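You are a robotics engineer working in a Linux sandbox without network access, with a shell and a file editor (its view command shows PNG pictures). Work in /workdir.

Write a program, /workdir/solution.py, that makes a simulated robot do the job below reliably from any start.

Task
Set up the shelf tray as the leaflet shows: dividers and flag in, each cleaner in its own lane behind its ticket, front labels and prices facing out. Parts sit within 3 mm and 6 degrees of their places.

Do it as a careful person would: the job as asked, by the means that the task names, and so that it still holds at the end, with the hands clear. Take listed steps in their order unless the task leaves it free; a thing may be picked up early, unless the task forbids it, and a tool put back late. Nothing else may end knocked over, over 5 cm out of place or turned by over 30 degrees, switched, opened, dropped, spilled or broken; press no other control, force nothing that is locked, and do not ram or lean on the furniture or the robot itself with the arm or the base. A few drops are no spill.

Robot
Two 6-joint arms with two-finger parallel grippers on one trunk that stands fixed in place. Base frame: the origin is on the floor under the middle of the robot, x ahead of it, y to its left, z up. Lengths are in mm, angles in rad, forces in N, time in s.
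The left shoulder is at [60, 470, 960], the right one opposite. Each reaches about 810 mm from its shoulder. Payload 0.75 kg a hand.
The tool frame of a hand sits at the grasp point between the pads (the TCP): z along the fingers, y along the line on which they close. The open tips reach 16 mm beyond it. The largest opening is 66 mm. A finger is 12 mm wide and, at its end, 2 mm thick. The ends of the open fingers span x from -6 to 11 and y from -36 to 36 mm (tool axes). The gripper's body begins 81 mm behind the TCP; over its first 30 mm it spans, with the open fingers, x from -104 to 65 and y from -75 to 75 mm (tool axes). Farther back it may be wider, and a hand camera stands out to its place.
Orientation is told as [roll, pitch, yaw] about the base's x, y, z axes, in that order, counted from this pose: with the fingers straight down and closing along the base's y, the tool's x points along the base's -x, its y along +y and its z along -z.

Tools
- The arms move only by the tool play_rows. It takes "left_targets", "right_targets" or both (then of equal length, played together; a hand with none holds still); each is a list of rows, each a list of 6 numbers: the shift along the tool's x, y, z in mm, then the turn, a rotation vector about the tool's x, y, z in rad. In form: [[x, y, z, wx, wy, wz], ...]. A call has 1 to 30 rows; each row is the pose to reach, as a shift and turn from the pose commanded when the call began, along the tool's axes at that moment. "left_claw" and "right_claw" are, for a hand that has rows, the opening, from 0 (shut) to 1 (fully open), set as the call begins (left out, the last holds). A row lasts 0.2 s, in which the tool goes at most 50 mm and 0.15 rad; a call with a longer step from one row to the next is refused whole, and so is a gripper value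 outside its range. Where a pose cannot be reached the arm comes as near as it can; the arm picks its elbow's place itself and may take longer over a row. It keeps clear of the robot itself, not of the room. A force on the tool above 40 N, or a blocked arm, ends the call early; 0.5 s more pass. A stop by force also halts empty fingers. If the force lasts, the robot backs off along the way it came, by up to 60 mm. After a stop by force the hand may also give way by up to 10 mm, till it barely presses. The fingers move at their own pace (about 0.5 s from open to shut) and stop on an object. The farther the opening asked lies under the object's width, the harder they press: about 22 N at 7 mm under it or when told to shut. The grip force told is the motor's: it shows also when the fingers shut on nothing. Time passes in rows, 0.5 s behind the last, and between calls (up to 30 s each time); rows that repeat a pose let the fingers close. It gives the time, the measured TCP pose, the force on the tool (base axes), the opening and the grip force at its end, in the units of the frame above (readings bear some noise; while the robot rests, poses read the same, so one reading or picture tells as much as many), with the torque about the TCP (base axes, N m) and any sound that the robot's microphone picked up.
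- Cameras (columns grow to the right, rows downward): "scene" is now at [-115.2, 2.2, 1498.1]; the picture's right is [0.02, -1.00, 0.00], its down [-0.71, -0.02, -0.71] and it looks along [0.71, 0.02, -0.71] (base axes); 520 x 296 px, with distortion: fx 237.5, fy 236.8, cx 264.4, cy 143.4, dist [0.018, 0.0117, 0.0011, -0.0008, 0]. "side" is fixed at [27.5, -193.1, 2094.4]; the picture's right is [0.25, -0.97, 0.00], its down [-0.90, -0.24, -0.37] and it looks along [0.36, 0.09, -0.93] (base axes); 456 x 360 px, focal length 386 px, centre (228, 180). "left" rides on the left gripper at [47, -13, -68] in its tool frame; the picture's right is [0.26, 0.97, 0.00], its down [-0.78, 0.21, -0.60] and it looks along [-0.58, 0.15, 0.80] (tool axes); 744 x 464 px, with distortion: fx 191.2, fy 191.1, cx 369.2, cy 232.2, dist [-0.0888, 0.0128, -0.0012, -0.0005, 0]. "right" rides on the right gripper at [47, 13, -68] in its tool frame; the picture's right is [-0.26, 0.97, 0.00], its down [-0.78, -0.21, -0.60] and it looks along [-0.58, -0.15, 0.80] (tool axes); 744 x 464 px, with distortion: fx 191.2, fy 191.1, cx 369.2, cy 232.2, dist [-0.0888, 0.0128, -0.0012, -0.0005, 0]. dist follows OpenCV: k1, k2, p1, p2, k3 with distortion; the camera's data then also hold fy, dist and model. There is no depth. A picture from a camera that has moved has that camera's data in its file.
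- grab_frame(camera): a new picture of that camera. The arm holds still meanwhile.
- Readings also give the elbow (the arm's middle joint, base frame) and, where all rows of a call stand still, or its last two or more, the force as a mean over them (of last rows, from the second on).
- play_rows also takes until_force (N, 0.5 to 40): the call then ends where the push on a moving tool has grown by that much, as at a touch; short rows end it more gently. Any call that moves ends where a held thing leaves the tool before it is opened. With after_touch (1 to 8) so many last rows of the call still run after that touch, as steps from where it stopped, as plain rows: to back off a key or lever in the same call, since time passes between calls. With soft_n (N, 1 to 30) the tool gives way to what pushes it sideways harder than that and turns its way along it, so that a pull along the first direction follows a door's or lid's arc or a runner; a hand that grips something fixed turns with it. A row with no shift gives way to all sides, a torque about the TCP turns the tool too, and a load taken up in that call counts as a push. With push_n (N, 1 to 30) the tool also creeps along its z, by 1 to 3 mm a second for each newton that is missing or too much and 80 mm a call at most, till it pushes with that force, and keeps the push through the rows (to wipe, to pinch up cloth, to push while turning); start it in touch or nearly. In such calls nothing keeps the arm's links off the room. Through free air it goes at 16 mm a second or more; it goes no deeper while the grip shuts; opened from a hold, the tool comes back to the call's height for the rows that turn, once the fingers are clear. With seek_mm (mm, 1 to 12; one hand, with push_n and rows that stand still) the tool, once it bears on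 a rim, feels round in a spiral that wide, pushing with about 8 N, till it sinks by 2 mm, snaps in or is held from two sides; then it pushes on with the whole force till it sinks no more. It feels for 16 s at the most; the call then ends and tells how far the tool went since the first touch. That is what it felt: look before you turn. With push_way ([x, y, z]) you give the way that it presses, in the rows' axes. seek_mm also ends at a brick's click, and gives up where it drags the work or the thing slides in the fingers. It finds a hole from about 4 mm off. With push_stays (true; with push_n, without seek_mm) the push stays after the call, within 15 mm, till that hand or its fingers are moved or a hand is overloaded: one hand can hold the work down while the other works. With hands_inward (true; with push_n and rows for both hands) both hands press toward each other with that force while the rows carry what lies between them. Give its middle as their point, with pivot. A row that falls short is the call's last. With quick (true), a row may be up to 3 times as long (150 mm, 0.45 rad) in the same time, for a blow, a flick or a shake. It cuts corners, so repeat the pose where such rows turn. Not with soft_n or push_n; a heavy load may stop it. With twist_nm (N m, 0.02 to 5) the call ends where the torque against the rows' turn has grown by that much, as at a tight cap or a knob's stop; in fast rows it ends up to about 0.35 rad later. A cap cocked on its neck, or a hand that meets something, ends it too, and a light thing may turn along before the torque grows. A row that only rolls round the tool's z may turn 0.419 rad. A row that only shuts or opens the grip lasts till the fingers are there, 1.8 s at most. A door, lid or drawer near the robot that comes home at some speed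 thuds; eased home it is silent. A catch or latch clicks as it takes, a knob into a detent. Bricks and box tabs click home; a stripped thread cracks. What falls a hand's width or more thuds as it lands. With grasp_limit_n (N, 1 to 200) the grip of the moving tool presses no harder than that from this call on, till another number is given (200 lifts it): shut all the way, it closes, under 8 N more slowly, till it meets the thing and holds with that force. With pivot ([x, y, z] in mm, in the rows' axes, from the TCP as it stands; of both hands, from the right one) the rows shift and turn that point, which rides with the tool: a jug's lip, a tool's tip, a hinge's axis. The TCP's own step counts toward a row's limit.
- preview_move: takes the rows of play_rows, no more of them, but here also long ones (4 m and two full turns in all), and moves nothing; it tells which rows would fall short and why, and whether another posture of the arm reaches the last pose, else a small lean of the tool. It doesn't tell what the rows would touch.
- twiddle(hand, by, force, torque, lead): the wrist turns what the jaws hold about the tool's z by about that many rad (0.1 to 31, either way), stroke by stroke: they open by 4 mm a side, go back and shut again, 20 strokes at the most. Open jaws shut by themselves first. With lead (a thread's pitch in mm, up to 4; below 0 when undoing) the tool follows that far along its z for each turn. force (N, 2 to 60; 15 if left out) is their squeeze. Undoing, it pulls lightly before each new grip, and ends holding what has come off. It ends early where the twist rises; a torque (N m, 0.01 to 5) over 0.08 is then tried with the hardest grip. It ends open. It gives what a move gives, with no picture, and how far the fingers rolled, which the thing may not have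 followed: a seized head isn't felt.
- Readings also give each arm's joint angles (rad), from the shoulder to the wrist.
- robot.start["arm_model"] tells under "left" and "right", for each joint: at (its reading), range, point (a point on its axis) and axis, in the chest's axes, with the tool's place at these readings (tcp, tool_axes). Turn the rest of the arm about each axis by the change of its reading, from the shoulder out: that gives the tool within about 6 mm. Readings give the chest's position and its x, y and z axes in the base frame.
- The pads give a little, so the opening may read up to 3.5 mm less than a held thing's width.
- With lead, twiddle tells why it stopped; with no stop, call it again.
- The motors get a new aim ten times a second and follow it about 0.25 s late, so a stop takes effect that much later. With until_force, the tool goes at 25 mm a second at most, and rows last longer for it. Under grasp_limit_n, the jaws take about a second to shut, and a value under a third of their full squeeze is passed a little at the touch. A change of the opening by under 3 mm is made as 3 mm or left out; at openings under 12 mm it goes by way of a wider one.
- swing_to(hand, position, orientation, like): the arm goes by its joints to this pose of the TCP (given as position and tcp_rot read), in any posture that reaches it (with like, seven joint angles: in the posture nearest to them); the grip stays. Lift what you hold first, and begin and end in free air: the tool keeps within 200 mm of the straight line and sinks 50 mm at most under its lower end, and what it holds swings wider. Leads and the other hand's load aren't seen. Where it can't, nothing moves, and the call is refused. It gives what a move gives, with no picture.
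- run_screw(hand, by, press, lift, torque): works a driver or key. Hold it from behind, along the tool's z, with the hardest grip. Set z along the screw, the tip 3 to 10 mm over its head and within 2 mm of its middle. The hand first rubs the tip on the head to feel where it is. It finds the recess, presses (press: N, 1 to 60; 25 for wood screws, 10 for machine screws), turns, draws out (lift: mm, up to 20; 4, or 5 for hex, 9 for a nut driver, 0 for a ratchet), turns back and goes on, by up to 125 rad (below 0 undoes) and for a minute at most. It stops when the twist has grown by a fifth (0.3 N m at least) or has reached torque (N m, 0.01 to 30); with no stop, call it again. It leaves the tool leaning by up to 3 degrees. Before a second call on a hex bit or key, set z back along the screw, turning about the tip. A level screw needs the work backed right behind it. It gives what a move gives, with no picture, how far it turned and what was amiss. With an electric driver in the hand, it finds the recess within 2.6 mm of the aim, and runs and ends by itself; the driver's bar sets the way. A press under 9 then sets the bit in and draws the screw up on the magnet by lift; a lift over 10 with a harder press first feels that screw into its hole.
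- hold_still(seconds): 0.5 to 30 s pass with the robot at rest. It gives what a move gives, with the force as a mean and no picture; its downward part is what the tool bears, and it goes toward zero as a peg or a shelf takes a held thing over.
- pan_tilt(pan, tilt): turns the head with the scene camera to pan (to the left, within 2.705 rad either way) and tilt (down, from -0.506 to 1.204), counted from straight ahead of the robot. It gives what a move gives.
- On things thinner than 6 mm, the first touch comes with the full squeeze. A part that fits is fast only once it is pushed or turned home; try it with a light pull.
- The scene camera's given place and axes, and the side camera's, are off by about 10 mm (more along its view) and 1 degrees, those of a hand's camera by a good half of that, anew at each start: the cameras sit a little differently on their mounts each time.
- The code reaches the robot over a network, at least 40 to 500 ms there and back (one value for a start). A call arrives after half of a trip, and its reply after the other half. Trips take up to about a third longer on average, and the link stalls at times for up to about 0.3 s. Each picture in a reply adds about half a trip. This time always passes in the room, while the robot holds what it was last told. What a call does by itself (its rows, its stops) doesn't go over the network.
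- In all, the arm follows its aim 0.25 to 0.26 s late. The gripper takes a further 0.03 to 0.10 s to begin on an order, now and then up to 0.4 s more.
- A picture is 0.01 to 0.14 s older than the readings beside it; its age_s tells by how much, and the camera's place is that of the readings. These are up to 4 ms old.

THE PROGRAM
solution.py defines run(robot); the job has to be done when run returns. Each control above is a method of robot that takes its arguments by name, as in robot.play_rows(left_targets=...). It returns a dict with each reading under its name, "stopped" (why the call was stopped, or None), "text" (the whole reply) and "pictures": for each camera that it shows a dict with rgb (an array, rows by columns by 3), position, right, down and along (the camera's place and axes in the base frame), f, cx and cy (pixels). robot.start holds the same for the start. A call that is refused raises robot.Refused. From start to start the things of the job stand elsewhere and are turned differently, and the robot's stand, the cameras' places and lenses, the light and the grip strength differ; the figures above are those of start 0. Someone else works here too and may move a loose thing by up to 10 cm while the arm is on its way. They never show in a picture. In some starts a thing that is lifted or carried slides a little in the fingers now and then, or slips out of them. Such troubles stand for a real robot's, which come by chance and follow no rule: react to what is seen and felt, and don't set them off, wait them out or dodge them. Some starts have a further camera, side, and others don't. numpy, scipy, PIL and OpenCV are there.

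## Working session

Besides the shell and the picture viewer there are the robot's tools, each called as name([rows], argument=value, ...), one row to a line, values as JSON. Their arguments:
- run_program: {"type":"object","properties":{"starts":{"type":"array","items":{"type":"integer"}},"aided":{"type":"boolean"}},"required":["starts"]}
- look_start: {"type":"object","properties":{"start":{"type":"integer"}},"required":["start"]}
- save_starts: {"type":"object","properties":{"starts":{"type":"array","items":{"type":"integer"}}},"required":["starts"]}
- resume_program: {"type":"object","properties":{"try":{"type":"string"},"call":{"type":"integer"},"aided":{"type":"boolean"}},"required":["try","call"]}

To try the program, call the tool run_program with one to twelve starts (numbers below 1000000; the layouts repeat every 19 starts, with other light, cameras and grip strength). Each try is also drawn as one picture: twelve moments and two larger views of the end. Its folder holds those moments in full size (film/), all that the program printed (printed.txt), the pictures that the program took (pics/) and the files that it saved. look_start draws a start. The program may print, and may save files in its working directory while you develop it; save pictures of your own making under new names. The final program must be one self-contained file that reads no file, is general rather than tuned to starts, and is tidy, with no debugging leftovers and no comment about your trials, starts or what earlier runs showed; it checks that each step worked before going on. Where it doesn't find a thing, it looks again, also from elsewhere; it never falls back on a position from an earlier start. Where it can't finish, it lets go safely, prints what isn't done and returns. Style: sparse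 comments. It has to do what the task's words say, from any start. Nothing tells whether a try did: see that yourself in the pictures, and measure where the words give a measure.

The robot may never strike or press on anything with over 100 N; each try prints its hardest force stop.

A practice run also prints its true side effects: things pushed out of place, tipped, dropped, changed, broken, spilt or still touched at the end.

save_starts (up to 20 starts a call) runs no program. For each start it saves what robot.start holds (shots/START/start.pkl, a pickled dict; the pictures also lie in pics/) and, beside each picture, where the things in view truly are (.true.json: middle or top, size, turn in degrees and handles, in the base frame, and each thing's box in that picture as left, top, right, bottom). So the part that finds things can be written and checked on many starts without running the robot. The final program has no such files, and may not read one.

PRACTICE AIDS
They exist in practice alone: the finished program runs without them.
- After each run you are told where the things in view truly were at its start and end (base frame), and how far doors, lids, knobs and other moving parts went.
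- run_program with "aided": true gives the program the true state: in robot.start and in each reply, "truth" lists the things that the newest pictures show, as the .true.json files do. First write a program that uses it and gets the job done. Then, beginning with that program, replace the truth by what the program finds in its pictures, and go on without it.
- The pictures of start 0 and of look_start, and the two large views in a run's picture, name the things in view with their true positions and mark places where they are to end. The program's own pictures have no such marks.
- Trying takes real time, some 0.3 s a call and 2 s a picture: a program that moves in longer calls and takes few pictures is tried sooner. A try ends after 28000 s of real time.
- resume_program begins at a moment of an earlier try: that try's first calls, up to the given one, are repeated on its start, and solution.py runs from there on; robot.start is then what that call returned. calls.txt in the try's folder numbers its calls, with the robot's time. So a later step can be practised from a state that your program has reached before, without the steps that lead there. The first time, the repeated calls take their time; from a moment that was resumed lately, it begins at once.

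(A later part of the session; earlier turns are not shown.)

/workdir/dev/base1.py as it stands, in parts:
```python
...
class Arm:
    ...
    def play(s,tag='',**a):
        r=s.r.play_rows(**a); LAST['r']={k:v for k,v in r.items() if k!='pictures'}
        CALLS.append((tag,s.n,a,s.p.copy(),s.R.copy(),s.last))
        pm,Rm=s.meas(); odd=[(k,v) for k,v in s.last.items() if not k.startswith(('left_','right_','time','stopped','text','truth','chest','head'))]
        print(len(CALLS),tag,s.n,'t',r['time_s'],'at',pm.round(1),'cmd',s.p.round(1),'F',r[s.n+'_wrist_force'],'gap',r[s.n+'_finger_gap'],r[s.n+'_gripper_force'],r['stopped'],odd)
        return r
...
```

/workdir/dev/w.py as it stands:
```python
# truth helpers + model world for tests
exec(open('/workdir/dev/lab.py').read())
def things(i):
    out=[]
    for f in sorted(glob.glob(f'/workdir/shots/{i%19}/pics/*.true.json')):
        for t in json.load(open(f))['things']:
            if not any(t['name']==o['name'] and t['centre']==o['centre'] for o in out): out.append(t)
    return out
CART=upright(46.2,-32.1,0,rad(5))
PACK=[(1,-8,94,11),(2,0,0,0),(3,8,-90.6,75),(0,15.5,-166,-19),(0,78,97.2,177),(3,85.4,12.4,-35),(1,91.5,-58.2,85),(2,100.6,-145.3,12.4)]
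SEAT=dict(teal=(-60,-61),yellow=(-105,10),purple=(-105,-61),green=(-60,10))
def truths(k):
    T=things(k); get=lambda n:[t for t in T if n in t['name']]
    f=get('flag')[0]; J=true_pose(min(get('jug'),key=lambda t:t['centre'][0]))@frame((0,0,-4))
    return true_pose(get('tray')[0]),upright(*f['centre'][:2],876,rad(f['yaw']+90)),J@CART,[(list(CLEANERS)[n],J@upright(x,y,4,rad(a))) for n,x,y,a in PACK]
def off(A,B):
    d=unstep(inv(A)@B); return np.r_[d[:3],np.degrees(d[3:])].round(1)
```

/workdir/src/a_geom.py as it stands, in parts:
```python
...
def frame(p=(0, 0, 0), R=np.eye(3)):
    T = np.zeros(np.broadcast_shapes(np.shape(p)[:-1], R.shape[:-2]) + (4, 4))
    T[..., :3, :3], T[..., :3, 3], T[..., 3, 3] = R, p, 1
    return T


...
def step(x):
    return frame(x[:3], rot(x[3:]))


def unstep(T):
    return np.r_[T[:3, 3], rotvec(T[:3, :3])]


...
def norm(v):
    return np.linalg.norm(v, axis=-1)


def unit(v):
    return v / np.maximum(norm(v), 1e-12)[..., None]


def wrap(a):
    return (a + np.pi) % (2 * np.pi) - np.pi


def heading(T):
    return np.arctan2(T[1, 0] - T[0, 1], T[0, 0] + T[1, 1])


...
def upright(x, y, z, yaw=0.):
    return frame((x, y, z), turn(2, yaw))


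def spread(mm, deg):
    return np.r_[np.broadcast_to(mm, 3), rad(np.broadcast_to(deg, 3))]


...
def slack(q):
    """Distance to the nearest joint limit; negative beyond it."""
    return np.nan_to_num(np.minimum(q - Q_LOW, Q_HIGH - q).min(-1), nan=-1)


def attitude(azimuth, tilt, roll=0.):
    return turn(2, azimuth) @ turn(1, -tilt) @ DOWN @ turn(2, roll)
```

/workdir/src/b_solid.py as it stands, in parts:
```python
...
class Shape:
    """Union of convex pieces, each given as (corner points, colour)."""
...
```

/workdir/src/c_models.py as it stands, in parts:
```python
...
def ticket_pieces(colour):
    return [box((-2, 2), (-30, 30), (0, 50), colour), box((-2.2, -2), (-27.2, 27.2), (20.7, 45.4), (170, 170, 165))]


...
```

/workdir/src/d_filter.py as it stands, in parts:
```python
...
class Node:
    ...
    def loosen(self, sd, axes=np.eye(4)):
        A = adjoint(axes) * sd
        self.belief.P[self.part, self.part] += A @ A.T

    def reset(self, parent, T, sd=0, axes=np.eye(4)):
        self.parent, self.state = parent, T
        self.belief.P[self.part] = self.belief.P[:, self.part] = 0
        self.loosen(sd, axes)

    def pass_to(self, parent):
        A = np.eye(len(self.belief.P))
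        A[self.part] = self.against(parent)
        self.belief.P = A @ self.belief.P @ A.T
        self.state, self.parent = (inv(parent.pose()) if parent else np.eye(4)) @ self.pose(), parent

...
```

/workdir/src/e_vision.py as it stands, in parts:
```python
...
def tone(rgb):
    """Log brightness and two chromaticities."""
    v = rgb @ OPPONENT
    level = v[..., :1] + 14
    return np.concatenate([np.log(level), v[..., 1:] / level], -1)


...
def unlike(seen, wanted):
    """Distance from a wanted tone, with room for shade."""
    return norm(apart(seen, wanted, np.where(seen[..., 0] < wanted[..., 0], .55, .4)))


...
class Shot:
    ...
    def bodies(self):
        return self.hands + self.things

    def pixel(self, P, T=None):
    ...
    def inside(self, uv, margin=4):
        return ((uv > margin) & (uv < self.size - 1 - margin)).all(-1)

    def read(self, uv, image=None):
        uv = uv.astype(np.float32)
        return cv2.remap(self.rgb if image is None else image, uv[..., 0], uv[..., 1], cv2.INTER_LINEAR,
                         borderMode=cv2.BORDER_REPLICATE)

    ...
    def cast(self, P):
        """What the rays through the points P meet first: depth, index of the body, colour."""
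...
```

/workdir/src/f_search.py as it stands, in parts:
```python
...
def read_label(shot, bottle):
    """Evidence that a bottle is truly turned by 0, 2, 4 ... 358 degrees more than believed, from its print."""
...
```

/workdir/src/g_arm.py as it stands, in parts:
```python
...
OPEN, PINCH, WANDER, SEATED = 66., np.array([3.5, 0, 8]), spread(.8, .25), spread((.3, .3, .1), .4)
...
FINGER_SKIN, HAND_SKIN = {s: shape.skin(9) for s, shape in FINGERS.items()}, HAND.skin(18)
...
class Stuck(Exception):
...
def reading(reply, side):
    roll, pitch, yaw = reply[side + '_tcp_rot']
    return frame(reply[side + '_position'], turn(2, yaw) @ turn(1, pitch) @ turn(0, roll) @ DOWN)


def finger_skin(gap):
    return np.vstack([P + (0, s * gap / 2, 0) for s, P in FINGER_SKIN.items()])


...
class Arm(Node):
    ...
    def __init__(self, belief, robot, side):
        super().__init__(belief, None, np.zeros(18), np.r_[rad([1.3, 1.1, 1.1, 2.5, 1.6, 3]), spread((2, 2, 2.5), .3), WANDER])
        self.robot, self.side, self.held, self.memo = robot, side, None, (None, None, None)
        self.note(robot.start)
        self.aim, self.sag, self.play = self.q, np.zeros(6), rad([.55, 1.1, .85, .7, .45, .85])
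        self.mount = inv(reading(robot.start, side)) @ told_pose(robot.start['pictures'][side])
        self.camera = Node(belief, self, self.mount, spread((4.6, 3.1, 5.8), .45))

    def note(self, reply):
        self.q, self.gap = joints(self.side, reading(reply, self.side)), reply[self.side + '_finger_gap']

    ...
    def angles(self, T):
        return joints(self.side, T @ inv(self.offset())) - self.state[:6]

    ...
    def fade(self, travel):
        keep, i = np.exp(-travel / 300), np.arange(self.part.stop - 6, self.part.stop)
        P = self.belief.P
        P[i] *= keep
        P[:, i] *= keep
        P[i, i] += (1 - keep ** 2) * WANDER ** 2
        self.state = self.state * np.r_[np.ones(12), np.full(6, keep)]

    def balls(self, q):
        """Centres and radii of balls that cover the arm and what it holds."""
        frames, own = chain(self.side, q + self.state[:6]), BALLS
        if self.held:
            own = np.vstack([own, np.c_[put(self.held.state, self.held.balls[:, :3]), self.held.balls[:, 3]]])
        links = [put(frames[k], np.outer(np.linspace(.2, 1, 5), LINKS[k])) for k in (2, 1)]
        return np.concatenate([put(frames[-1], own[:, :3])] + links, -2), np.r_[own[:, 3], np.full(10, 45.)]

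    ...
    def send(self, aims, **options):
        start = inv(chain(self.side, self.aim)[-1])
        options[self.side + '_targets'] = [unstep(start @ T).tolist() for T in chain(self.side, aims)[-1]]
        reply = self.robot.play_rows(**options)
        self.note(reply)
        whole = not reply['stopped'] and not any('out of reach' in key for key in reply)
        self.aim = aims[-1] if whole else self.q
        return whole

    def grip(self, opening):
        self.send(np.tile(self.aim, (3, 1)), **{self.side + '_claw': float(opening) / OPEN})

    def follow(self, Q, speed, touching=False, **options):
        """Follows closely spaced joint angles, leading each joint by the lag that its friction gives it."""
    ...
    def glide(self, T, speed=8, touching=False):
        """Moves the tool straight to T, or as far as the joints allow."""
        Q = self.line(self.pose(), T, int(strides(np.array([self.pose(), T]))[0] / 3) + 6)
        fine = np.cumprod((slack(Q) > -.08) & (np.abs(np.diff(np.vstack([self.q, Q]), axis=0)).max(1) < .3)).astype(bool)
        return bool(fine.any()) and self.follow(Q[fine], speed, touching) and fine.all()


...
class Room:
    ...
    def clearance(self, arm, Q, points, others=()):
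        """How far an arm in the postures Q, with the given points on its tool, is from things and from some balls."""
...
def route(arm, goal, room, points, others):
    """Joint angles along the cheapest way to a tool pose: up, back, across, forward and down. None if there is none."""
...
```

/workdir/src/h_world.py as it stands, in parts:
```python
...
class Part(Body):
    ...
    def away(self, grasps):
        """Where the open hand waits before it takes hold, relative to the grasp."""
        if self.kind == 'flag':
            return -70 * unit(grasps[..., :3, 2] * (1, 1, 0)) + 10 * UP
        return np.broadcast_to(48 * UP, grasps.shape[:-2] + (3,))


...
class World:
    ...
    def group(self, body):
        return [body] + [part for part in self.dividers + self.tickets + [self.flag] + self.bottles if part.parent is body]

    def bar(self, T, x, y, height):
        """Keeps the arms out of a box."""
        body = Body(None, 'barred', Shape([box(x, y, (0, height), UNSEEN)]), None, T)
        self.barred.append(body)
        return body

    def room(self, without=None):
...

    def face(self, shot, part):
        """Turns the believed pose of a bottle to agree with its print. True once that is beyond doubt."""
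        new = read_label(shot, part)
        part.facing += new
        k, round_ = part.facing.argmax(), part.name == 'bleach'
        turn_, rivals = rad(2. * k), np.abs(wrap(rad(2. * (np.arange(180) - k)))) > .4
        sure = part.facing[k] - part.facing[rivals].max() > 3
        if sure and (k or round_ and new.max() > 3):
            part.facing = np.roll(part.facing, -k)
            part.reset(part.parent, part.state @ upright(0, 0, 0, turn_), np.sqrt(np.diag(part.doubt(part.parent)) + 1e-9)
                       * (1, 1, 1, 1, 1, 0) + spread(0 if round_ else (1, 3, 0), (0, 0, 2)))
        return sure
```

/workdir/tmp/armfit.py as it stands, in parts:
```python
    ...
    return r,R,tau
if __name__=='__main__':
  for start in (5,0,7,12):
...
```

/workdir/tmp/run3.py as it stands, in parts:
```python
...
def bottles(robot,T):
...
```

```bash
cd /workdir && cat > src/i_plan.py <<'E'


# ---------------------------------------------------------------- planning

HOME = {'left': frame((225, 520, 1210), attitude(rad(10), rad(25))), 'right': frame((225, -520, 1210), attitude(rad(-10), rad(25)))}
HOP = 5.


def shifted(T, d):
    return frame(T[..., :3, 3] + d, T[..., :3, :3])


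class Place:
    def __init__(self, anchor, T, cost=0.):
        self.anchor, self.T, self.cost = anchor, T, cost

    def pose(self, height=0.):
        return shifted(self.anchor.pose() @ self.T, height * UP)


class Planner(World):
    def rise(self, part, anchor):
        """How far above its place a part is clear of what stands round it."""
        return 48 if anchor is self.carton else part.depth + (10 if part.kind == 'bottle' else 24)

    def effort(self, arm, part, places, grasps):
        """Cost of holding a part at each place by each grasp, and the wrist's roll there."""
        poses = np.array([place.pose() for place in places])
        T = poses[:, None] @ grasps
        rises = np.array([self.rise(part, place.anchor) for place in places])[:, None, None] * UP
        Q = [arm.angles(shifted(T, d)) for d in (0, rises, part.away(grasps) @ np.swapaxes(poses[:, :3, :3], 1, 2))]
        free = np.min([slack(q) for q in Q], 0)
        free[np.abs(Q[1] - Q[0]).max(-1) > 1.2] = -1
        cost, points = np.full(free.shape, np.inf), np.vstack([HAND_SKIN, finger_skin(part.opening)])
        for row, q, left in zip(cost, Q[0], free):
            gap = self.room(part).clearance(arm, q[left > 0], points)
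            row[left > 0] = np.where(gap > 3, (np.maximum(.35 - left[left > 0], 0) / .17) ** 2 + (np.maximum(20 - gap, 0) / 7) ** 2, np.inf)
        return cost, Q[0][..., 5]

    def stands(self, part):
        """Free places where a part can wait for another grasp."""
        others = [body for body in self.known if body is not part]
        if part.kind != 'bottle':
            spots = {'divider': [(0, y) for y in SLOTS], 'ticket': [(POCKET_X, y) for y in LANES], 'flag': []}[part.kind]
            places = [Place(self.tray, upright(x, y, FLOOR_Z)) for x, y in spots]
            return [place for place in places if all(norm(place.pose()[:3, 3] - body.pose()[:3, 3]) > 20
                                                     for body in others if body is not self.tray)]
        spots = [(self.tray, x, y, FLOOR_Z) for x in (-31, -12) for y in LANES]
        spots += [(self.carton, x, y, 4) for x in (-35, 0) for y in (110, 55, 0, -55, -110)]
        found, skin = [], part.skin[part.skin[:, 2] > 9]
        for anchor, x, y, z in spots:
            places = [Place(anchor, upright(x, y, z, yaw)) for yaw in rad(np.arange(0, 360, 30))]
            P = put(np.array([place.pose(8) for place in places]), skin).reshape(-1, 3)
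            gaps = np.min([body.shape.distance(put(inv(body.pose()), P), 14) for body in others], 0).reshape(12, -1).min(1)
            for place, gap in zip(places, gaps):
                place.cost = ((14 - gap) / 6) ** 2
            found.append([place for place, gap in zip(places, gaps) if gap > 4.5])
        boxed = sorted(found[8:], key=lambda places: -sum(4 - place.cost for place in places))
        return sum(found[:8] + boxed[:2], [])

    def hops(self, part, start, end):
        """Cost of each move from the start places to the end places by each grasp."""
        swing = np.abs(start[1][:, None] - end[1]) * (part.grasps[:, 2, 2] > -.99)
        return np.where(swing < 2.9, start[0][:, None] + end[0] + part.costs + HOP, np.inf)

    def plan(self, part, goal):
        """The arm, the grasp and the place of the next move, and the cost that remains from each place."""
        here = [self.effort(arm, part, [Place(part.parent, part.state)], part.grasps) for arm in self.arms]
        for places in ([goal], None):
            places = places or [goal] + self.stands(part)
            there = [self.effort(arm, part, places, part.grasps) for arm in self.arms]
            between = np.min([self.hops(part, each, each).min(-1) for each in there], 0)
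            left, own = np.r_[0, np.full(len(places) - 1, np.inf)], np.array([place.cost for place in places])
            for _ in range(3):
                left[1:] = ((between + left).min(1) + own)[1:]
            total = np.array([self.hops(part, a, b)[0] for a, b in zip(here, there)]) + left[:, None]
            if total.min() < 2.4 * HOP:
                break
        if not np.isfinite(total.min()):
            raise Stuck('no grasp reaches both the part and its place')
        a, p, g = np.unravel_index(total.argmin(), total.shape)
        return self.arms[a], g, places[p], dict(zip(places, left))

    def choose(self, arm, part, place, left):
        """The best place for a part as it really sits in the hand."""
        grasp = inv(part.state)[None]
        if self.effort(arm, part, [place], grasp)[0].min() < 14:
            return place
        places = list(left) + (self.stands(part) if len(left) == 1 else [])
        costs = self.effort(arm, part, places, grasp)[0][:, 0] + [min(left.get(each, 20), 40) for each in places]
        return places[costs.argmin()] if np.isfinite(costs.min()) else place

    def viewpoint(self, arm, targets, hidden, others, distance, tilt, used=(), azimuth=None):
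        """A free tool pose from which the hand camera sees many of the target points; None if there is none."""
        a, t, r, d = (x.ravel() for x in np.meshgrid(np.arange(-120, 121, 15), (5, 20, 35, 50, 65, 80), (0, 180),
                                                      distance * np.array([.8, 1, 1.25, 1.6, 2.1])))
        R, middle = attitude(rad(a), rad(t), rad(r)), targets.mean(0)
        sight = R @ unit(np.array([-.17, 0, 1]))
        eyes = middle - d[:, None] * sight
        T = frame(eyes - R @ arm.camera.state[:3, 3], R)
        Q = arm.angles(T)
        i = np.flatnonzero(slack(Q) > .1)
        gap = self.room().clearance(arm, Q[i], np.vstack([HAND_SKIN, finger_skin(OPEN)]), others)
        i, gap = i[gap > 22], gap[gap > 22]
        if not len(i):
            return None
        rays = unit(eyes[i, None] - targets)
        clear = self.room(hidden).gaps(targets[:, None] + rays[:, :, None] * np.arange(10, 130, 4.)[:, None]).min(-1) > 0
        for centres, radii in others[:1]:
            to = centres - targets[:, None]
            along = np.clip(np.einsum('ntk,tbk->ntb', rays, to), 0, d[i, None, None])
            clear &= (norm(to - along[..., None] * rays[:, :, None]) > .6 * radii).all(-1)
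        score = (4 * clear.mean(1) - 2 * np.abs(np.log(d[i] / distance)) - ((t[i] - tilt) / 35) ** 2 - r[i] / 150
                 - np.maximum(40 - gap, 0) / 30 - .12 * norm(Q[i] - arm.q) - (a[i] / 130) ** 2)
        if azimuth is not None:
            score -= ((a[i] - azimuth) / 30) ** 2
        for pose in used:
            score -= 3 * np.exp(-(norm(T[i, :3, 3] - pose[:3, 3]) / 90) ** 2)
        return T[i[score.argmax()]]
E
cat > src/j_job.py <<'E'


# ---------------------------------------------------------------- the job

class Job(Planner):
    def go(self, arm, T, opening=None):
        """Takes the tool to T round all that is known; the other arm makes way if need be."""
        other = self.other(arm)
        points = [HAND_SKIN, finger_skin(opening or arm.gap)] + ([put(arm.held.state, arm.held.skin)] if arm.held else [])
        for attempt in range(3):
            Q = route(arm, T, self.room(), np.vstack(points), [other.balls(other.q)])
            if Q is not None:
                if arm.follow(Q, 22 if arm.held else 36, **({arm.side + '_claw': opening / OPEN} if opening else {})):
                    return True
            elif attempt or other.held or T is HOME[arm.side] or not self.go(other, HOME[other.side]):
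                break
        return False

    def see(self, arm, *bodies):
        shot = self.shoot(arm)
        return shot, [self.match(shot, body) for body in bodies]

    def view(self, arm, targets, hidden, distance, tilt, used, azimuth=None, others=()):
        """Takes a hand camera to a good place to look from, other than those used already."""
        other = self.other(arm)
        for _ in range(3):
            T = self.viewpoint(arm, targets, hidden, list(others) + [other.balls(other.q)], distance, tilt, used, azimuth)
            if T is None:
                break
            used.append(T)
            if self.go(arm, T, OPEN):
                return True
        return False

    # ---- finding things

    def overview(self, anchors):
        """Finds the tray, the holder or the carton with the head camera, turning the head if one is missing."""
        for pan, tilt in ((0, .8), (.3, .75), (-.3, .75), (0, 1.), (0, .6)):
            self.robot.pan_tilt(pan=pan, tilt=tilt)
            shot = self.shoot()
            for body in [body for body in (self.tray, self.holder, self.carton) if body not in anchors and body in self.known]:
                self.match(shot, body)
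            for body in list(anchors):
                areas = [np.array([430, y, TABLE_Z]) for y in {self.tray: (50, -330, 450), self.holder: (450, 50, -330),
                                                                self.carton: (-330, 50, 450)}[body]]
                if any(self.hunt([shot], body, None, middle, (210, 300)) for middle in areas):
                    anchors.remove(body)
            if not anchors:
                return
        raise Stuck('the ' + anchors[0].name + ' is not to be seen')

    def tour(self, arm, stops):
        """Pictures from some (point, half sizes, distance, tilt, azimuth); the first time they also give the mount."""
        shots, used = [], []
        for middle, size, distance, tilt, azimuth in stops:
            if self.view(arm, middle + np.array(list(itertools.product(*[(-s, s) for s in size]))), None, distance, tilt, used, azimuth):
                shots.append(self.shoot(arm))
        arm.calibrated = arm.calibrated or self.calibrate(arm, shots)
        for shot in shots:
            for body in (self.tray, self.holder if arm is self.left else self.carton):
                self.match(shot, body)
        return shots

    def survey(self):
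        unknown = self.bar(frame((0, 0, TABLE_Z)), (250, 800), (-800, 800), 200)
        for arm in self.arms:
            if not self.go(arm, HOME[arm.side], OPEN):
                raise Stuck('an arm cannot leave its starting place')
        self.overview([self.tray, self.holder, self.carton])
        self.barred.remove(unknown)
        load = self.bar(self.carton.pose(), (-90, 90), (-175, 175), 195)
        self.keep_out()
        tray, holder, carton = (put(body.pose(), p) for body, p in (
            (self.tray, (0, 0, 45)), (self.holder, (-70, -80, 85)), (self.carton, (0, 0, 110))))
        for turn_ in (0, 25, -25):
            shots = self.tour(self.left, [(holder, (30, 60, 5), 250, 30, -15 + turn_), (tray, (50, 90, 5), 260, 35, -40 + turn_),
                                          (holder, (30, 60, 5), 200, 55, turn_)])
            if self.left.calibrated and self.name_tickets(shots):
                break
        else:
            raise Stuck('the tickets cannot be told apart')
        self.go(self.left, HOME['left'])
        for turn_ in (0, 20, -20):
            shots = self.tour(self.right, [(tray, (50, 90, 5), 260, 35, 40 + turn_)] + [
                (carton, (40, 110, 5), 270, tilt, azimuth + turn_) for tilt, azimuth in ((15, 45), (12, 0), (15, -45), (45, 5))])
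            for part in self.bottles[::2] + self.bottles[1::2]:
                if part not in self.known:
                    self.hunt(shots[1:], part, self.carton, put(self.carton.pose(), (0, 0, 4)), (110, 200), 5)
            if self.right.calibrated and all(part in self.known for part in self.bottles):
                self.barred.remove(load)
                self.keep_out()
                return
        raise Stuck('not all cleaners are to be seen')

    def keep_out(self):
        """Bars the space behind the holder, the tray and the carton, where the leaflet and the shelf are."""
        self.barred = [body for body in self.barred if body.shape.low[0] < 0]
        self.bar(self.holder.pose(), (44, 300), (-300, 220), 320)
        self.bar(self.carton.pose(), (94, 300), (-330, -30), 300)
        self.bar(self.tray.pose(), (100, 215), (-400, 400), 40)
        self.bar(self.tray.pose(), (215, 500), (-900, 900), 500)

    def name_tickets(self, shots):
        """Tells the tickets by their colours and puts them in the order of the lanes."""
        rim = np.array([(-2, y, z) for y in (-28.7, 28.7) for z in range(22, 48, 4)] + [(x, y, z) for y in range(-24, 25, 6) for x, z in ((-2, 48), (-2, 18.5), (0, 50))], float)
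        costs = []
        for part in self.tickets:
            P, tones = put(part.pose(), rim), []
            for shot in shots:
                uv = shot.pixel(P)
                seen = shot.inside(uv) & (shot.cast(P)[1] == shot.bodies.index(part))
                tones += list(tone(shot.read(uv[None])[0])[seen])
            if len(tones) < 15:
                return False
            costs.append(np.mean(np.minimum(unlike(np.array(tones)[:, None], tone(np.float32(list(TICKETS.values())))), 4), 0))
        orders = sorted(itertools.permutations(range(4)), key=lambda order: sum(costs[k][n] for n, k in enumerate(order)))
        self.tickets = [self.tickets[k] for k in orders[0]]
        for part, (name, colour) in zip(self.tickets, TICKETS.items()):
            part.name, part.shape = name + ' ticket', Shape(ticket_pieces(colour))
        return True

    def find(self, part):
        """Looks for a part from several sides, and for what it stands in, until its pose is confirmed."""
        anchor, used, shots = part.parent, [], []
        arm = min(self.arms, key=lambda arm: norm(part.pose()[:2, 3] - SHOULDER[arm.side][:2]))
        for attempt in range(5):
            targets = put(part.pose(), part.skin[::len(part.skin) // 20])
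            if not self.view(arm, targets, part, 230 + 25 * attempt, (40, 20, 55)[attempt % 3], used):
                arm = self.other(arm)
                continue
            shot, (based, found) = self.see(arm, anchor, part)
            if not based and not found:
                anchor.loosen(spread((6, 6, 0), (0, 0, 2)))
                if not self.match(shot, anchor):
                    for each in self.arms:
                        self.go(each, HOME[each.side])
                    self.overview([anchor])
                    shots = []
                    continue
            shots = [shot] + shots[:3]
            if not found:
                part.loosen(spread((4, 4, 1), (1, 1, 6)))
                found = self.match(shot, part) or part.kind == 'bottle' and len(shots) > 1 and self.hunt(
                    shots, part, anchor, part.pose()[:3, 3], (125, 125))
            if found and (part.kind != 'bottle' or self.face(shot, part) or attempt > 0):
                return
        raise Stuck('it is not to be seen')

    # ---- handling

    def post(self, arm, part, place, grasp, used):
        """Takes the free hand to where it can watch a part being set down."""
        rise = self.rise(part, place.anchor)
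        poses = [place.pose(0), place.pose(rise)] + ([] if arm.held else [part.pose(), shifted(part.pose(), rise * UP)])
        others = [arm.balls(q) for q in arm.angles(np.array(poses) @ grasp) if np.isfinite(q).all()]
        others += [(put(T, part.balls[:, :3]), part.balls[:, 3]) for T in poses]
        low = part.skin[part.skin[:, 2] < 110]
        targets = put(place.pose(12 if part.kind == 'bottle' else part.depth + 4), low[::len(low) // 24])
        return self.view(self.other(arm), targets, part, 215 if part.kind == 'bottle' else 185, 45, used, None, others)

    def pick(self, arm, part, grasp):
        """Takes hold of a part and lifts it clear. False if it is not where it was believed or is not caught."""
        def tool(share):
            return part.pose() @ shifted(grasp, share * part.away(grasp))

        def miss():
            return (inv(tool(0)) @ arm.pose() @ np.r_[PINCH, 1])[:3] - PINCH

        anchor = part.parent
        if not self.go(arm, tool(1), part.opening):
            return False
        part.loosen(spread((1, 1, 0), (0, 0, 1.5)) if part.kind == 'bottle' else SEATED)
        if not self.see(arm, anchor, part)[1][1]:
            return False
        for share in (.75, .3, .08):
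            arm.glide(tool(share), 12)
        self.see(arm, anchor, part)
        for _ in range(4):
            arm.glide(tool(0))
            if (np.abs(miss()) < (1.5, .7, 1.5)).all():
                break
        if norm(miss()) < 5:
            arm.grip(0)
        if abs(arm.gap - part.width) > (1.6 if part.width < 4 else 5):
            arm.grip(part.opening)
            arm.glide(tool(1), 12)
            return False
        doubt = np.sqrt(part.doubt(anchor)[5, 5])
        part.reset(arm, inv(grasp), spread((1.2, .5, 1.2), (1, 1.5, 1)), grasp @ frame(PINCH))
        part.loosen(np.r_[0, 0, 0, 0, 0, doubt])
        arm.held = part
        arm.fade(150)
        start = arm.pose()
        for height in (8, self.rise(part, anchor)):
            arm.glide(shifted(start, height * UP), 9, touching=True)
        anchor.loosen(spread((1.5, 1.5, 0), (0, 0, .6)) * (1 if anchor is self.holder else .3))
        return True

    def holds(self, arm):
        return arm.gap > .45 * arm.held.width

    def inspect(self, arm, part, anchor):
        """Measures a held part and its destination with both hand cameras. True if both were seen."""
        pinch, seen = inv(part.state) @ frame(PINCH), np.zeros(2, bool)
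        part.loosen(spread((1.5, .2, 1.5), (.4, 2, .4)), pinch)
        for camera in (self.other(arm), arm) if part.kind in ('bottle', 'flag') else (arm, self.other(arm)):
            shot, found = self.see(camera, anchor, part)
            if found[1] is False and not seen[1]:
                part.loosen(spread((4, .5, 4), (1.5, 8, 1.5)), pinch)
                found[1] = self.match(shot, part)
            seen |= np.array(found, bool)
            if part.kind == 'bottle' and found[1]:
                self.face(shot, part)
                if all(found):
                    break
        return seen.all()

    def lower(self, arm, part, place):
        """Sets a hovering part into its place. False, with the part hovering again, if it does not go home."""
        def down(height, speed=8, touching=False):
            return arm.glide(place.pose(height) @ inv(part.state), speed, touching)

        def miss():
            return put(inv(place.pose()) @ part.pose(), part.foot) - part.foot

        def steer(height, within):
            for k in range(5):
                down(height - .4 * k)
                if norm(miss()[:, :2]).max() < within:
                    break

        bottle_, rise = part.kind == 'bottle', self.rise(part, place.anchor)
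        mouth = 0 if bottle_ else part.depth
        if bottle_:
            steer(rise - 3, 2.5)
            down(rise / 2, 12)
        down(mouth + 14, 12)
        for attempt in range(3):
            steer(mouth + 7, 1.5)
            if not self.inspect(arm, part, place.anchor) or not self.holds(arm):
                break
            steer(mouth + 3.5, .8 if bottle_ else .55)
            if not bottle_:
                down(mouth - 3, 4, True)
                down(mouth - 9, 4, True)
                if miss()[:, 2].min() > mouth - 4:
                    continue
            for press in (2, 7):
                down(-press, 5, True)
                seen = self.inspect(arm, part, place.anchor)
                if not seen or miss()[:, 2].min() < 2:
                    break
            lateral, heights = norm(miss()[:, :2]).max(), miss()[:, 2]
            if seen and heights.min() < 2.5 and heights.max() < 7 and lateral < (1.6 + .5 * attempt if bottle_ else 3):
                return True
            down(mouth + 7, 6, True)
        down(rise, 10, True)
        return False

    def release(self, arm, part, place):
        grasp = inv(part.state)
        arm.grip(part.opening)
        arm.held = None
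        arm.fade(150)
        part.pass_to(place.anchor)
        place.anchor.loosen(spread((.4, .4, 0), (0, 0, .15)))
        x, y, _ = part.state[:3, 3]
        part.reset(place.anchor, upright(x, y, place.T[2, 3], heading(part.state)),
                   spread((1.2, 1.2, .2), (.15, .15, 2)) if part.kind == 'bottle' else spread((.8, .8, 1.5), 1.2))
        start = arm.pose()
        for share in (.3, 1):
            arm.glide(shifted(start, share * place.pose()[:3, :3] @ part.away(grasp)), 10, True)
        seen = [self.see(camera, place.anchor, part)[1][1] for camera in (self.other(arm), arm)]
        if not any(seen):
            self.find(part)
        if part.kind != 'bottle' and self.sits(part, place):
            part.pin(place.T, SEATED)

    def carry(self, arm, part, place, left, used):
        """Takes a held part to a place and sets it down there."""
        for attempt in range(5):
            arrived = self.go(arm, place.pose(self.rise(part, place.anchor)) @ inv(part.state))
            if not self.holds(arm):
                raise Stuck('it slipped out of the hand')
            seen = self.inspect(arm, part, place.anchor)
            best = self.choose(arm, part, place, left)
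            if arrived and seen and best is place and self.lower(arm, part, place):
                return self.release(arm, part, place)
            if not seen and attempt % 2:
                self.go(self.other(arm), HOME[self.other(arm).side])
                self.overview([place.anchor])
            place = best
            self.post(arm, part, place, inv(part.state), used)
        raise Stuck('it does not go into its place')

    def sits(self, part, place):
        error = np.abs(unstep(inv(place.pose()) @ part.pose() @ frame((0, 0, 0))))
        return part.parent is place.anchor and norm(error[:3]) < 2 and norm(error[3:]) < rad(3.5)

    def bring(self, part, goal):
        if part.kind == 'bottle' and not self.sure(part):
            self.find(part)
        for _ in range(9):
            arm, k, place, left = self.plan(part, goal)
            used = []
            self.post(arm, part, place, part.grasps[k], used)
            if self.pick(arm, part, part.grasps[k]):
                self.carry(arm, part, place, left, used)
                if self.sits(part, goal):
                    return
            else:
                part.costs[k] += 2
                self.find(part)
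        raise Stuck('it does not stay in its place')

    def steps(self):
        """Each part with its place, in the leaflet's order; within a step, the far places first."""
        for part, y in zip(self.dividers[::-1], SLOTS[::-1]):
            yield part, Place(self.tray, upright(0, y, FLOOR_Z))
        for part, y in zip(self.tickets[::-1], LANES[::-1]):
            yield part, Place(self.tray, upright(POCKET_X, y, FLOOR_Z))
        yield self.flag, Place(self.tray, upright(SOCKET_X, 0, FLOOR_Z))
        waiting = list(self.bottles)
        for row in (0, 1):
            for (name, kind), y in zip(CLEANERS.items(), LANES):
                part = min((part for part in waiting if part.name == name), key=lambda part: part.pose()[0, 3])
                waiting.remove(part)
                yield part, Place(self.tray, upright(kind['places'][row], y, FLOOR_Z))


def run(robot):
    job, undone = Job(robot), []
    try:
        job.survey()
        for part, goal in job.steps():
            try:
                job.bring(part, goal)
            except Stuck as why:
                undone.append(f'{part.name}: {why}')
                break
    except Stuck as why:
        undone.append(f'everything: {why}')
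    for arm in job.arms:
        job.go(arm, HOME[arm.side])
    print('Not done: ' + '; '.join(undone) if undone else 'The tray is set up.')
E
python3 - <<'E'
p='/workdir/src/h_world.py'; s=open(p).read()
a=s.index('    def face(self')
s=s[:a]+'''    def sure(self, part):
        """Whether the print has shown which way a bottle faces."""
        rivals = np.abs(wrap(rad(2. * (np.arange(180) - part.facing.argmax())))) > .4
        return part.facing.max() - part.facing[rivals].max() > 3

    def face(self, shot, part):
        """Turns the believed pose of a bottle to agree with its print. True once that is beyond doubt."""
        part.facing = .6 * part.facing + read_label(shot, part)
        k, is_round = part.facing.argmax(), part.name == 'bleach'
        if self.sure(part) and (k or is_round):
            part.facing = np.roll(part.facing, -k)
            part.loosen(spread(0, (0, 0, 10)) if is_round else spread((1, 3, 0), (0, 0, 1)))
            part.state = part.state @ upright(0, 0, 0, rad(2. * k))
            part.pin(part.state, spread(1e3, (1e3, 1e3, 1.5)))
        return self.sure(part)
'''
open(p,'w').write(s)
p='/workdir/src/g_arm.py'; s=open(p).read()
s=s.replace("self.robot, self.side, self.held, self.memo = robot, side, None, (None, None, None)","self.robot, self.side, self.held, self.calibrated, self.memo = robot, side, None, False, (None, None, None)")
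open(p,'w').write(s)
E
cat > dev/fake.py <<'E'
# kinematic stand-in: no pictures, perception = truth; checks the planner on all layouts
exec(open('/workdir/dev/w.py').read())
class Fake:
    def __init__(s,k):
        s.start=pickle.load(open(f'/workdir/shots/{k}/start.pkl','rb')); s.T={a:reading(s.start,a) for a in ('left','right')}; s.gap=dict(left=66,right=66); s.calls=s.rows=s.pics=0
    def play_rows(s,**a):
        s.calls+=1
        for side in s.T:
            if side+'_targets' in a:
                R=np.array(a[side+'_targets']); assert len(R)<=30; s.rows+=len(R); P=[np.eye(4)]+[step(r) for r in R]
                for x,y in zip(P,P[1:]):
                    d=unstep(inv(x)@y); assert norm(d[:3])<=50 and norm(d[3:])<=.15,d
                s.T[side]=s.T[side]@P[-1]
                if side+'_claw' in a: s.gap[side]=max(66*a[side+'_claw'],s.width)
        r=dict(stopped=None)
        for side,T in s.T.items():
            M=T[:3,:3]@DOWN; r[side+'_position']=T[:3,3]; r[side+'_tcp_rot']=[np.arctan2(M[2,1],M[2,2]),-np.arcsin(M[2,0]),np.arctan2(M[1,0],M[0,0])]; r[side+'_finger_gap']=s.gap[side]
        return r
    def pan_tilt(s,**a): pass
def desc(G): z=G[:3,2]; return f'az{np.degrees(np.arctan2(z[1],z[0])):.0f} t{np.degrees(np.arccos(np.clip(-z[2],-1,1))):.0f}{"u" if G[2,0]<1e-6 else "T"}'
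class Dry(Job):
    def shoot(s,arm=None): s.robot.pics+=1
    def match(s,shot,body): return True
    def calibrate(s,arm,shots): return True
    def face(s,shot,part): return True
    def sure(s,part): return True
    def hunt(s,shots,body,parent,middle,reach,count=6):
        tr,ho,ca,bots=s.truth
        if body in s.bottles: body.reset(s.carton,inv(ca)@[T for n,T in bots if n==body.name][s.bottles.index(body)%2],SEATED)
        else: body.reset(None,dict(tray=tr,holder=ho,carton=ca)[body.name],SEATED)
        s.known+=[b for b in s.group(body) if b not in s.known]; return True
    def name_tickets(s,shots):
        s.tickets=[s.tickets[TICKET_SEATS.index(SEAT[c])] for c in TICKETS]
        for t,c in zip(s.tickets,TICKETS): t.name=c
        return True
    def plan(s,part,goal):
        r=Job.plan(s,part,goal); arm,k,place,left=r; s.robot.width=part.width; G=part.grasps[k]
        c=[s.effort(arm,part,[p],G[None])[0].min() for p in (Place(part.parent,part.state),place)]
        s.out.append(f"{part.name[:4]}:{arm.side[0].upper()} {desc(part.pose()@G)}>{desc(place.pose()@G)}"+('' if place is goal else f'@{place.anchor.name[0]}{place.T[1,3]:.0f}')+f' {c[0]:.0f},{c[1]:.0f}'); s.hops_+=1
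        return r
    def go(s,arm,T,opening=None):
        r=Job.go(s,arm,T,opening)
        if not r: s.out.append(f'NOGO-{arm.side}{T[:3,3].round()}')
        return r
    def view(s,arm,targets,*a,**k):
        r=Job.view(s,arm,targets,*a,**k)
        if VERB: s.out.append(f'<{desc(arm.pose())} d{norm(arm.camera.pose()[:3,3]-targets.mean(0)):.0f}>')
        if not r: s.out.append('NOVIEW')
        return r
VERB='v' in sys.argv
def dry(k,truth=None):
    t0=time.time(); r=Fake(k); r.width=0; j=Dry(r); j.truth=truth or truths(k); j.out=[]; j.hops_=0
    for a in j.arms: a.play[:]=rad(.15)
    try:
        j.survey()
        for part,goal in j.steps(): j.bring(part,goal)
        res='ok'
    except Stuck as e: res=f'STUCK {e}'
    print(k,res,'tray',j.truth[0][:2,3],f'hops {j.hops_} calls {r.calls} rows {r.rows} pics {r.pics} {time.time()-t0:.0f}s'); 
    if 'q' not in sys.argv or res!='ok' or any('NO' in o for o in j.out): print('   ',' | '.join(j.out),flush=True)
if __name__=='__main__':
    for k in eval(sys.argv[1]): dry(k)
E
OMP_NUM_THREADS=1 python3 dev/fake.py "[0,7]" v
```

```text
0 STUCK it does not go into its place tray [494.  -1.] hops 11 calls 279 rows 2039 pics 121 7s
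    <az-15 t35u d249> | <az-45 t35u d260> | <az15 t80u d200> | <az45 t35u d259> | <az45 t20u d271> | <az-0 t35u d337> | <az-60 t35u d270> | <az0 t65u d270> | divi:L az0 t30u>az3 t30u@t7 3,3 | <az90 t50u d296> | divi:R az3 t42u>az3 t42u 0,0 | <az-75 t50u d388> | divi:L az0 t30u>az3 t30u 3,3 | <az90 t50u d297> | divi:L az0 t15u>az3 t15u 1,0 | <az90 t50u d389> | gree:L az-90 t48u>az-87 t48u@t121 2,5 | <az15 t65u d231> | gree:L az-87 t24u>az-87 t24u@t-44 1,3 | <az30 t65u d232> | gree:R az93 t12u>az93 t12u 1,1 | <az-45 t65u d295> | purp:L az-90 t24u>az-87 t24u 1,3 | <az30 t65u d232> | yell:L az-90 t12u>az-87 t12u 1,1 | <az15 t80u d230> | teal:L az90 t12u>az93 t12u 1,3 | <az-0 t80u d233> | flag:L az0 t75u>az3 t75u 4,3 | <az75 t50u d297> | NOGO-left[ 569.    3. 1088.] | <az30 t50u d388> | NOGO-left[ 569.    3. 1088.] | <az30 t80u d296> | NOGO-left[ 569.    3. 1088.] | <az45 t35u d387> | NOGO-left[ 569.    3. 1088.] | <az0 t80u d388> | NOGO-left[ 569.    3. 1088.] | <az60 t65u d388>
7 STUCK it does not go into its place tray [353. -21.] hops 16 calls 375 rows 2726 pics 153 9s
    <az-15 t20u d249> | <az-45 t35u d260> | <az0 t65u d200> | <az45 t35u d259> | <az45 t20u d272> | <az-0 t35u d337> | <az-60 t35u d270> | <az-15 t65u d270> | divi:L az7 t15u>az-3 t15u@t7 2,0 | <az30 t80u d230> | divi:R az-3 t30u>az-3 t30u 0,0 | <az-90 t35u d389> | divi:L az7 t15u>az-3 t15u 2,0 | <az30 t80u d232> | divi:L az7 t15u>az-3 t15u 0,0 | <az15 t65u d295> | gree:L az-83 t48u>az-93 t48u@t121 2,5 | <az15 t65u d233> | gree:R az87 t24u>az87 t24u 1,2 | <az-45 t35T d389> | purp:L az-83 t12u>az-93 t12u 1,1 | <az-15 t65u d296> | yell:L az-83 t12u>az-93 t12u 1,1 | <az-0 t80u d230> | teal:L az97 t24u>az87 t24u 1,1 | <az-0 t80u d231> | flag:L az7 t50u>az-3 t50u 1,0 | <az75 t50u d296> | toil:R az27 t48u>az57 t48u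 1,0 | <az-0 t65u d270> | bath:R az42 t35u>az42 t35u 0,0 | <az-0 t65u d214> | floo:R az46 t20u>az57 t20u 0,0 | <az0 t65u d216> | blea:R az106 t20u>az42 t20u 0,0 | <az-15 t65u d214> | toil:R az58 t20u>az-54 t20u@c110 0,0 | <az-30 t65u d270> | toil:R az96 t48u>az42 t48u 0,0 | <az-60 t50u d269> | NOGO-right[ 324.  116. 1111.] | <az-0 t50u d344> | NOGO-right[ 324.  116. 1111.] | <az-30 t35u d452> | NOGO-right[ 324.  116. 1111.] | <az-0 t80u d216> | NOGO-right[ 324.  116. 1111.] | <az-60 t50u d451> | NOGO-right[ 324.  116. 1111.] | <az-15 t65u d451>
```

```bash
cd /workdir && wc -l src/*.py dev/*.py
```

```text
   136 src/a_geom.py
   111 src/b_solid.py
   116 src/c_models.py
    87 src/d_filter.py
   228 src/e_vision.py
    87 src/f_search.py
   222 src/g_arm.py
   195 src/h_world.py
   119 src/i_plan.py
   346 src/j_job.py
    46 dev/ba.py
    40 dev/base0.py
    57 dev/base1.py
   103 dev/eng0.py
    62 dev/fake.py
    34 dev/fing1.py
    59 dev/fing2.py
    30 dev/kin0.py
    23 dev/lab.py
    55 dev/sfm.py
    14 dev/show.py
    33 dev/tray_ba.py
    42 dev/tray_ba2.py
    40 dev/tray_ba3.py
    17 dev/w.py
    10 dev/zoom.py
  2312 total
```

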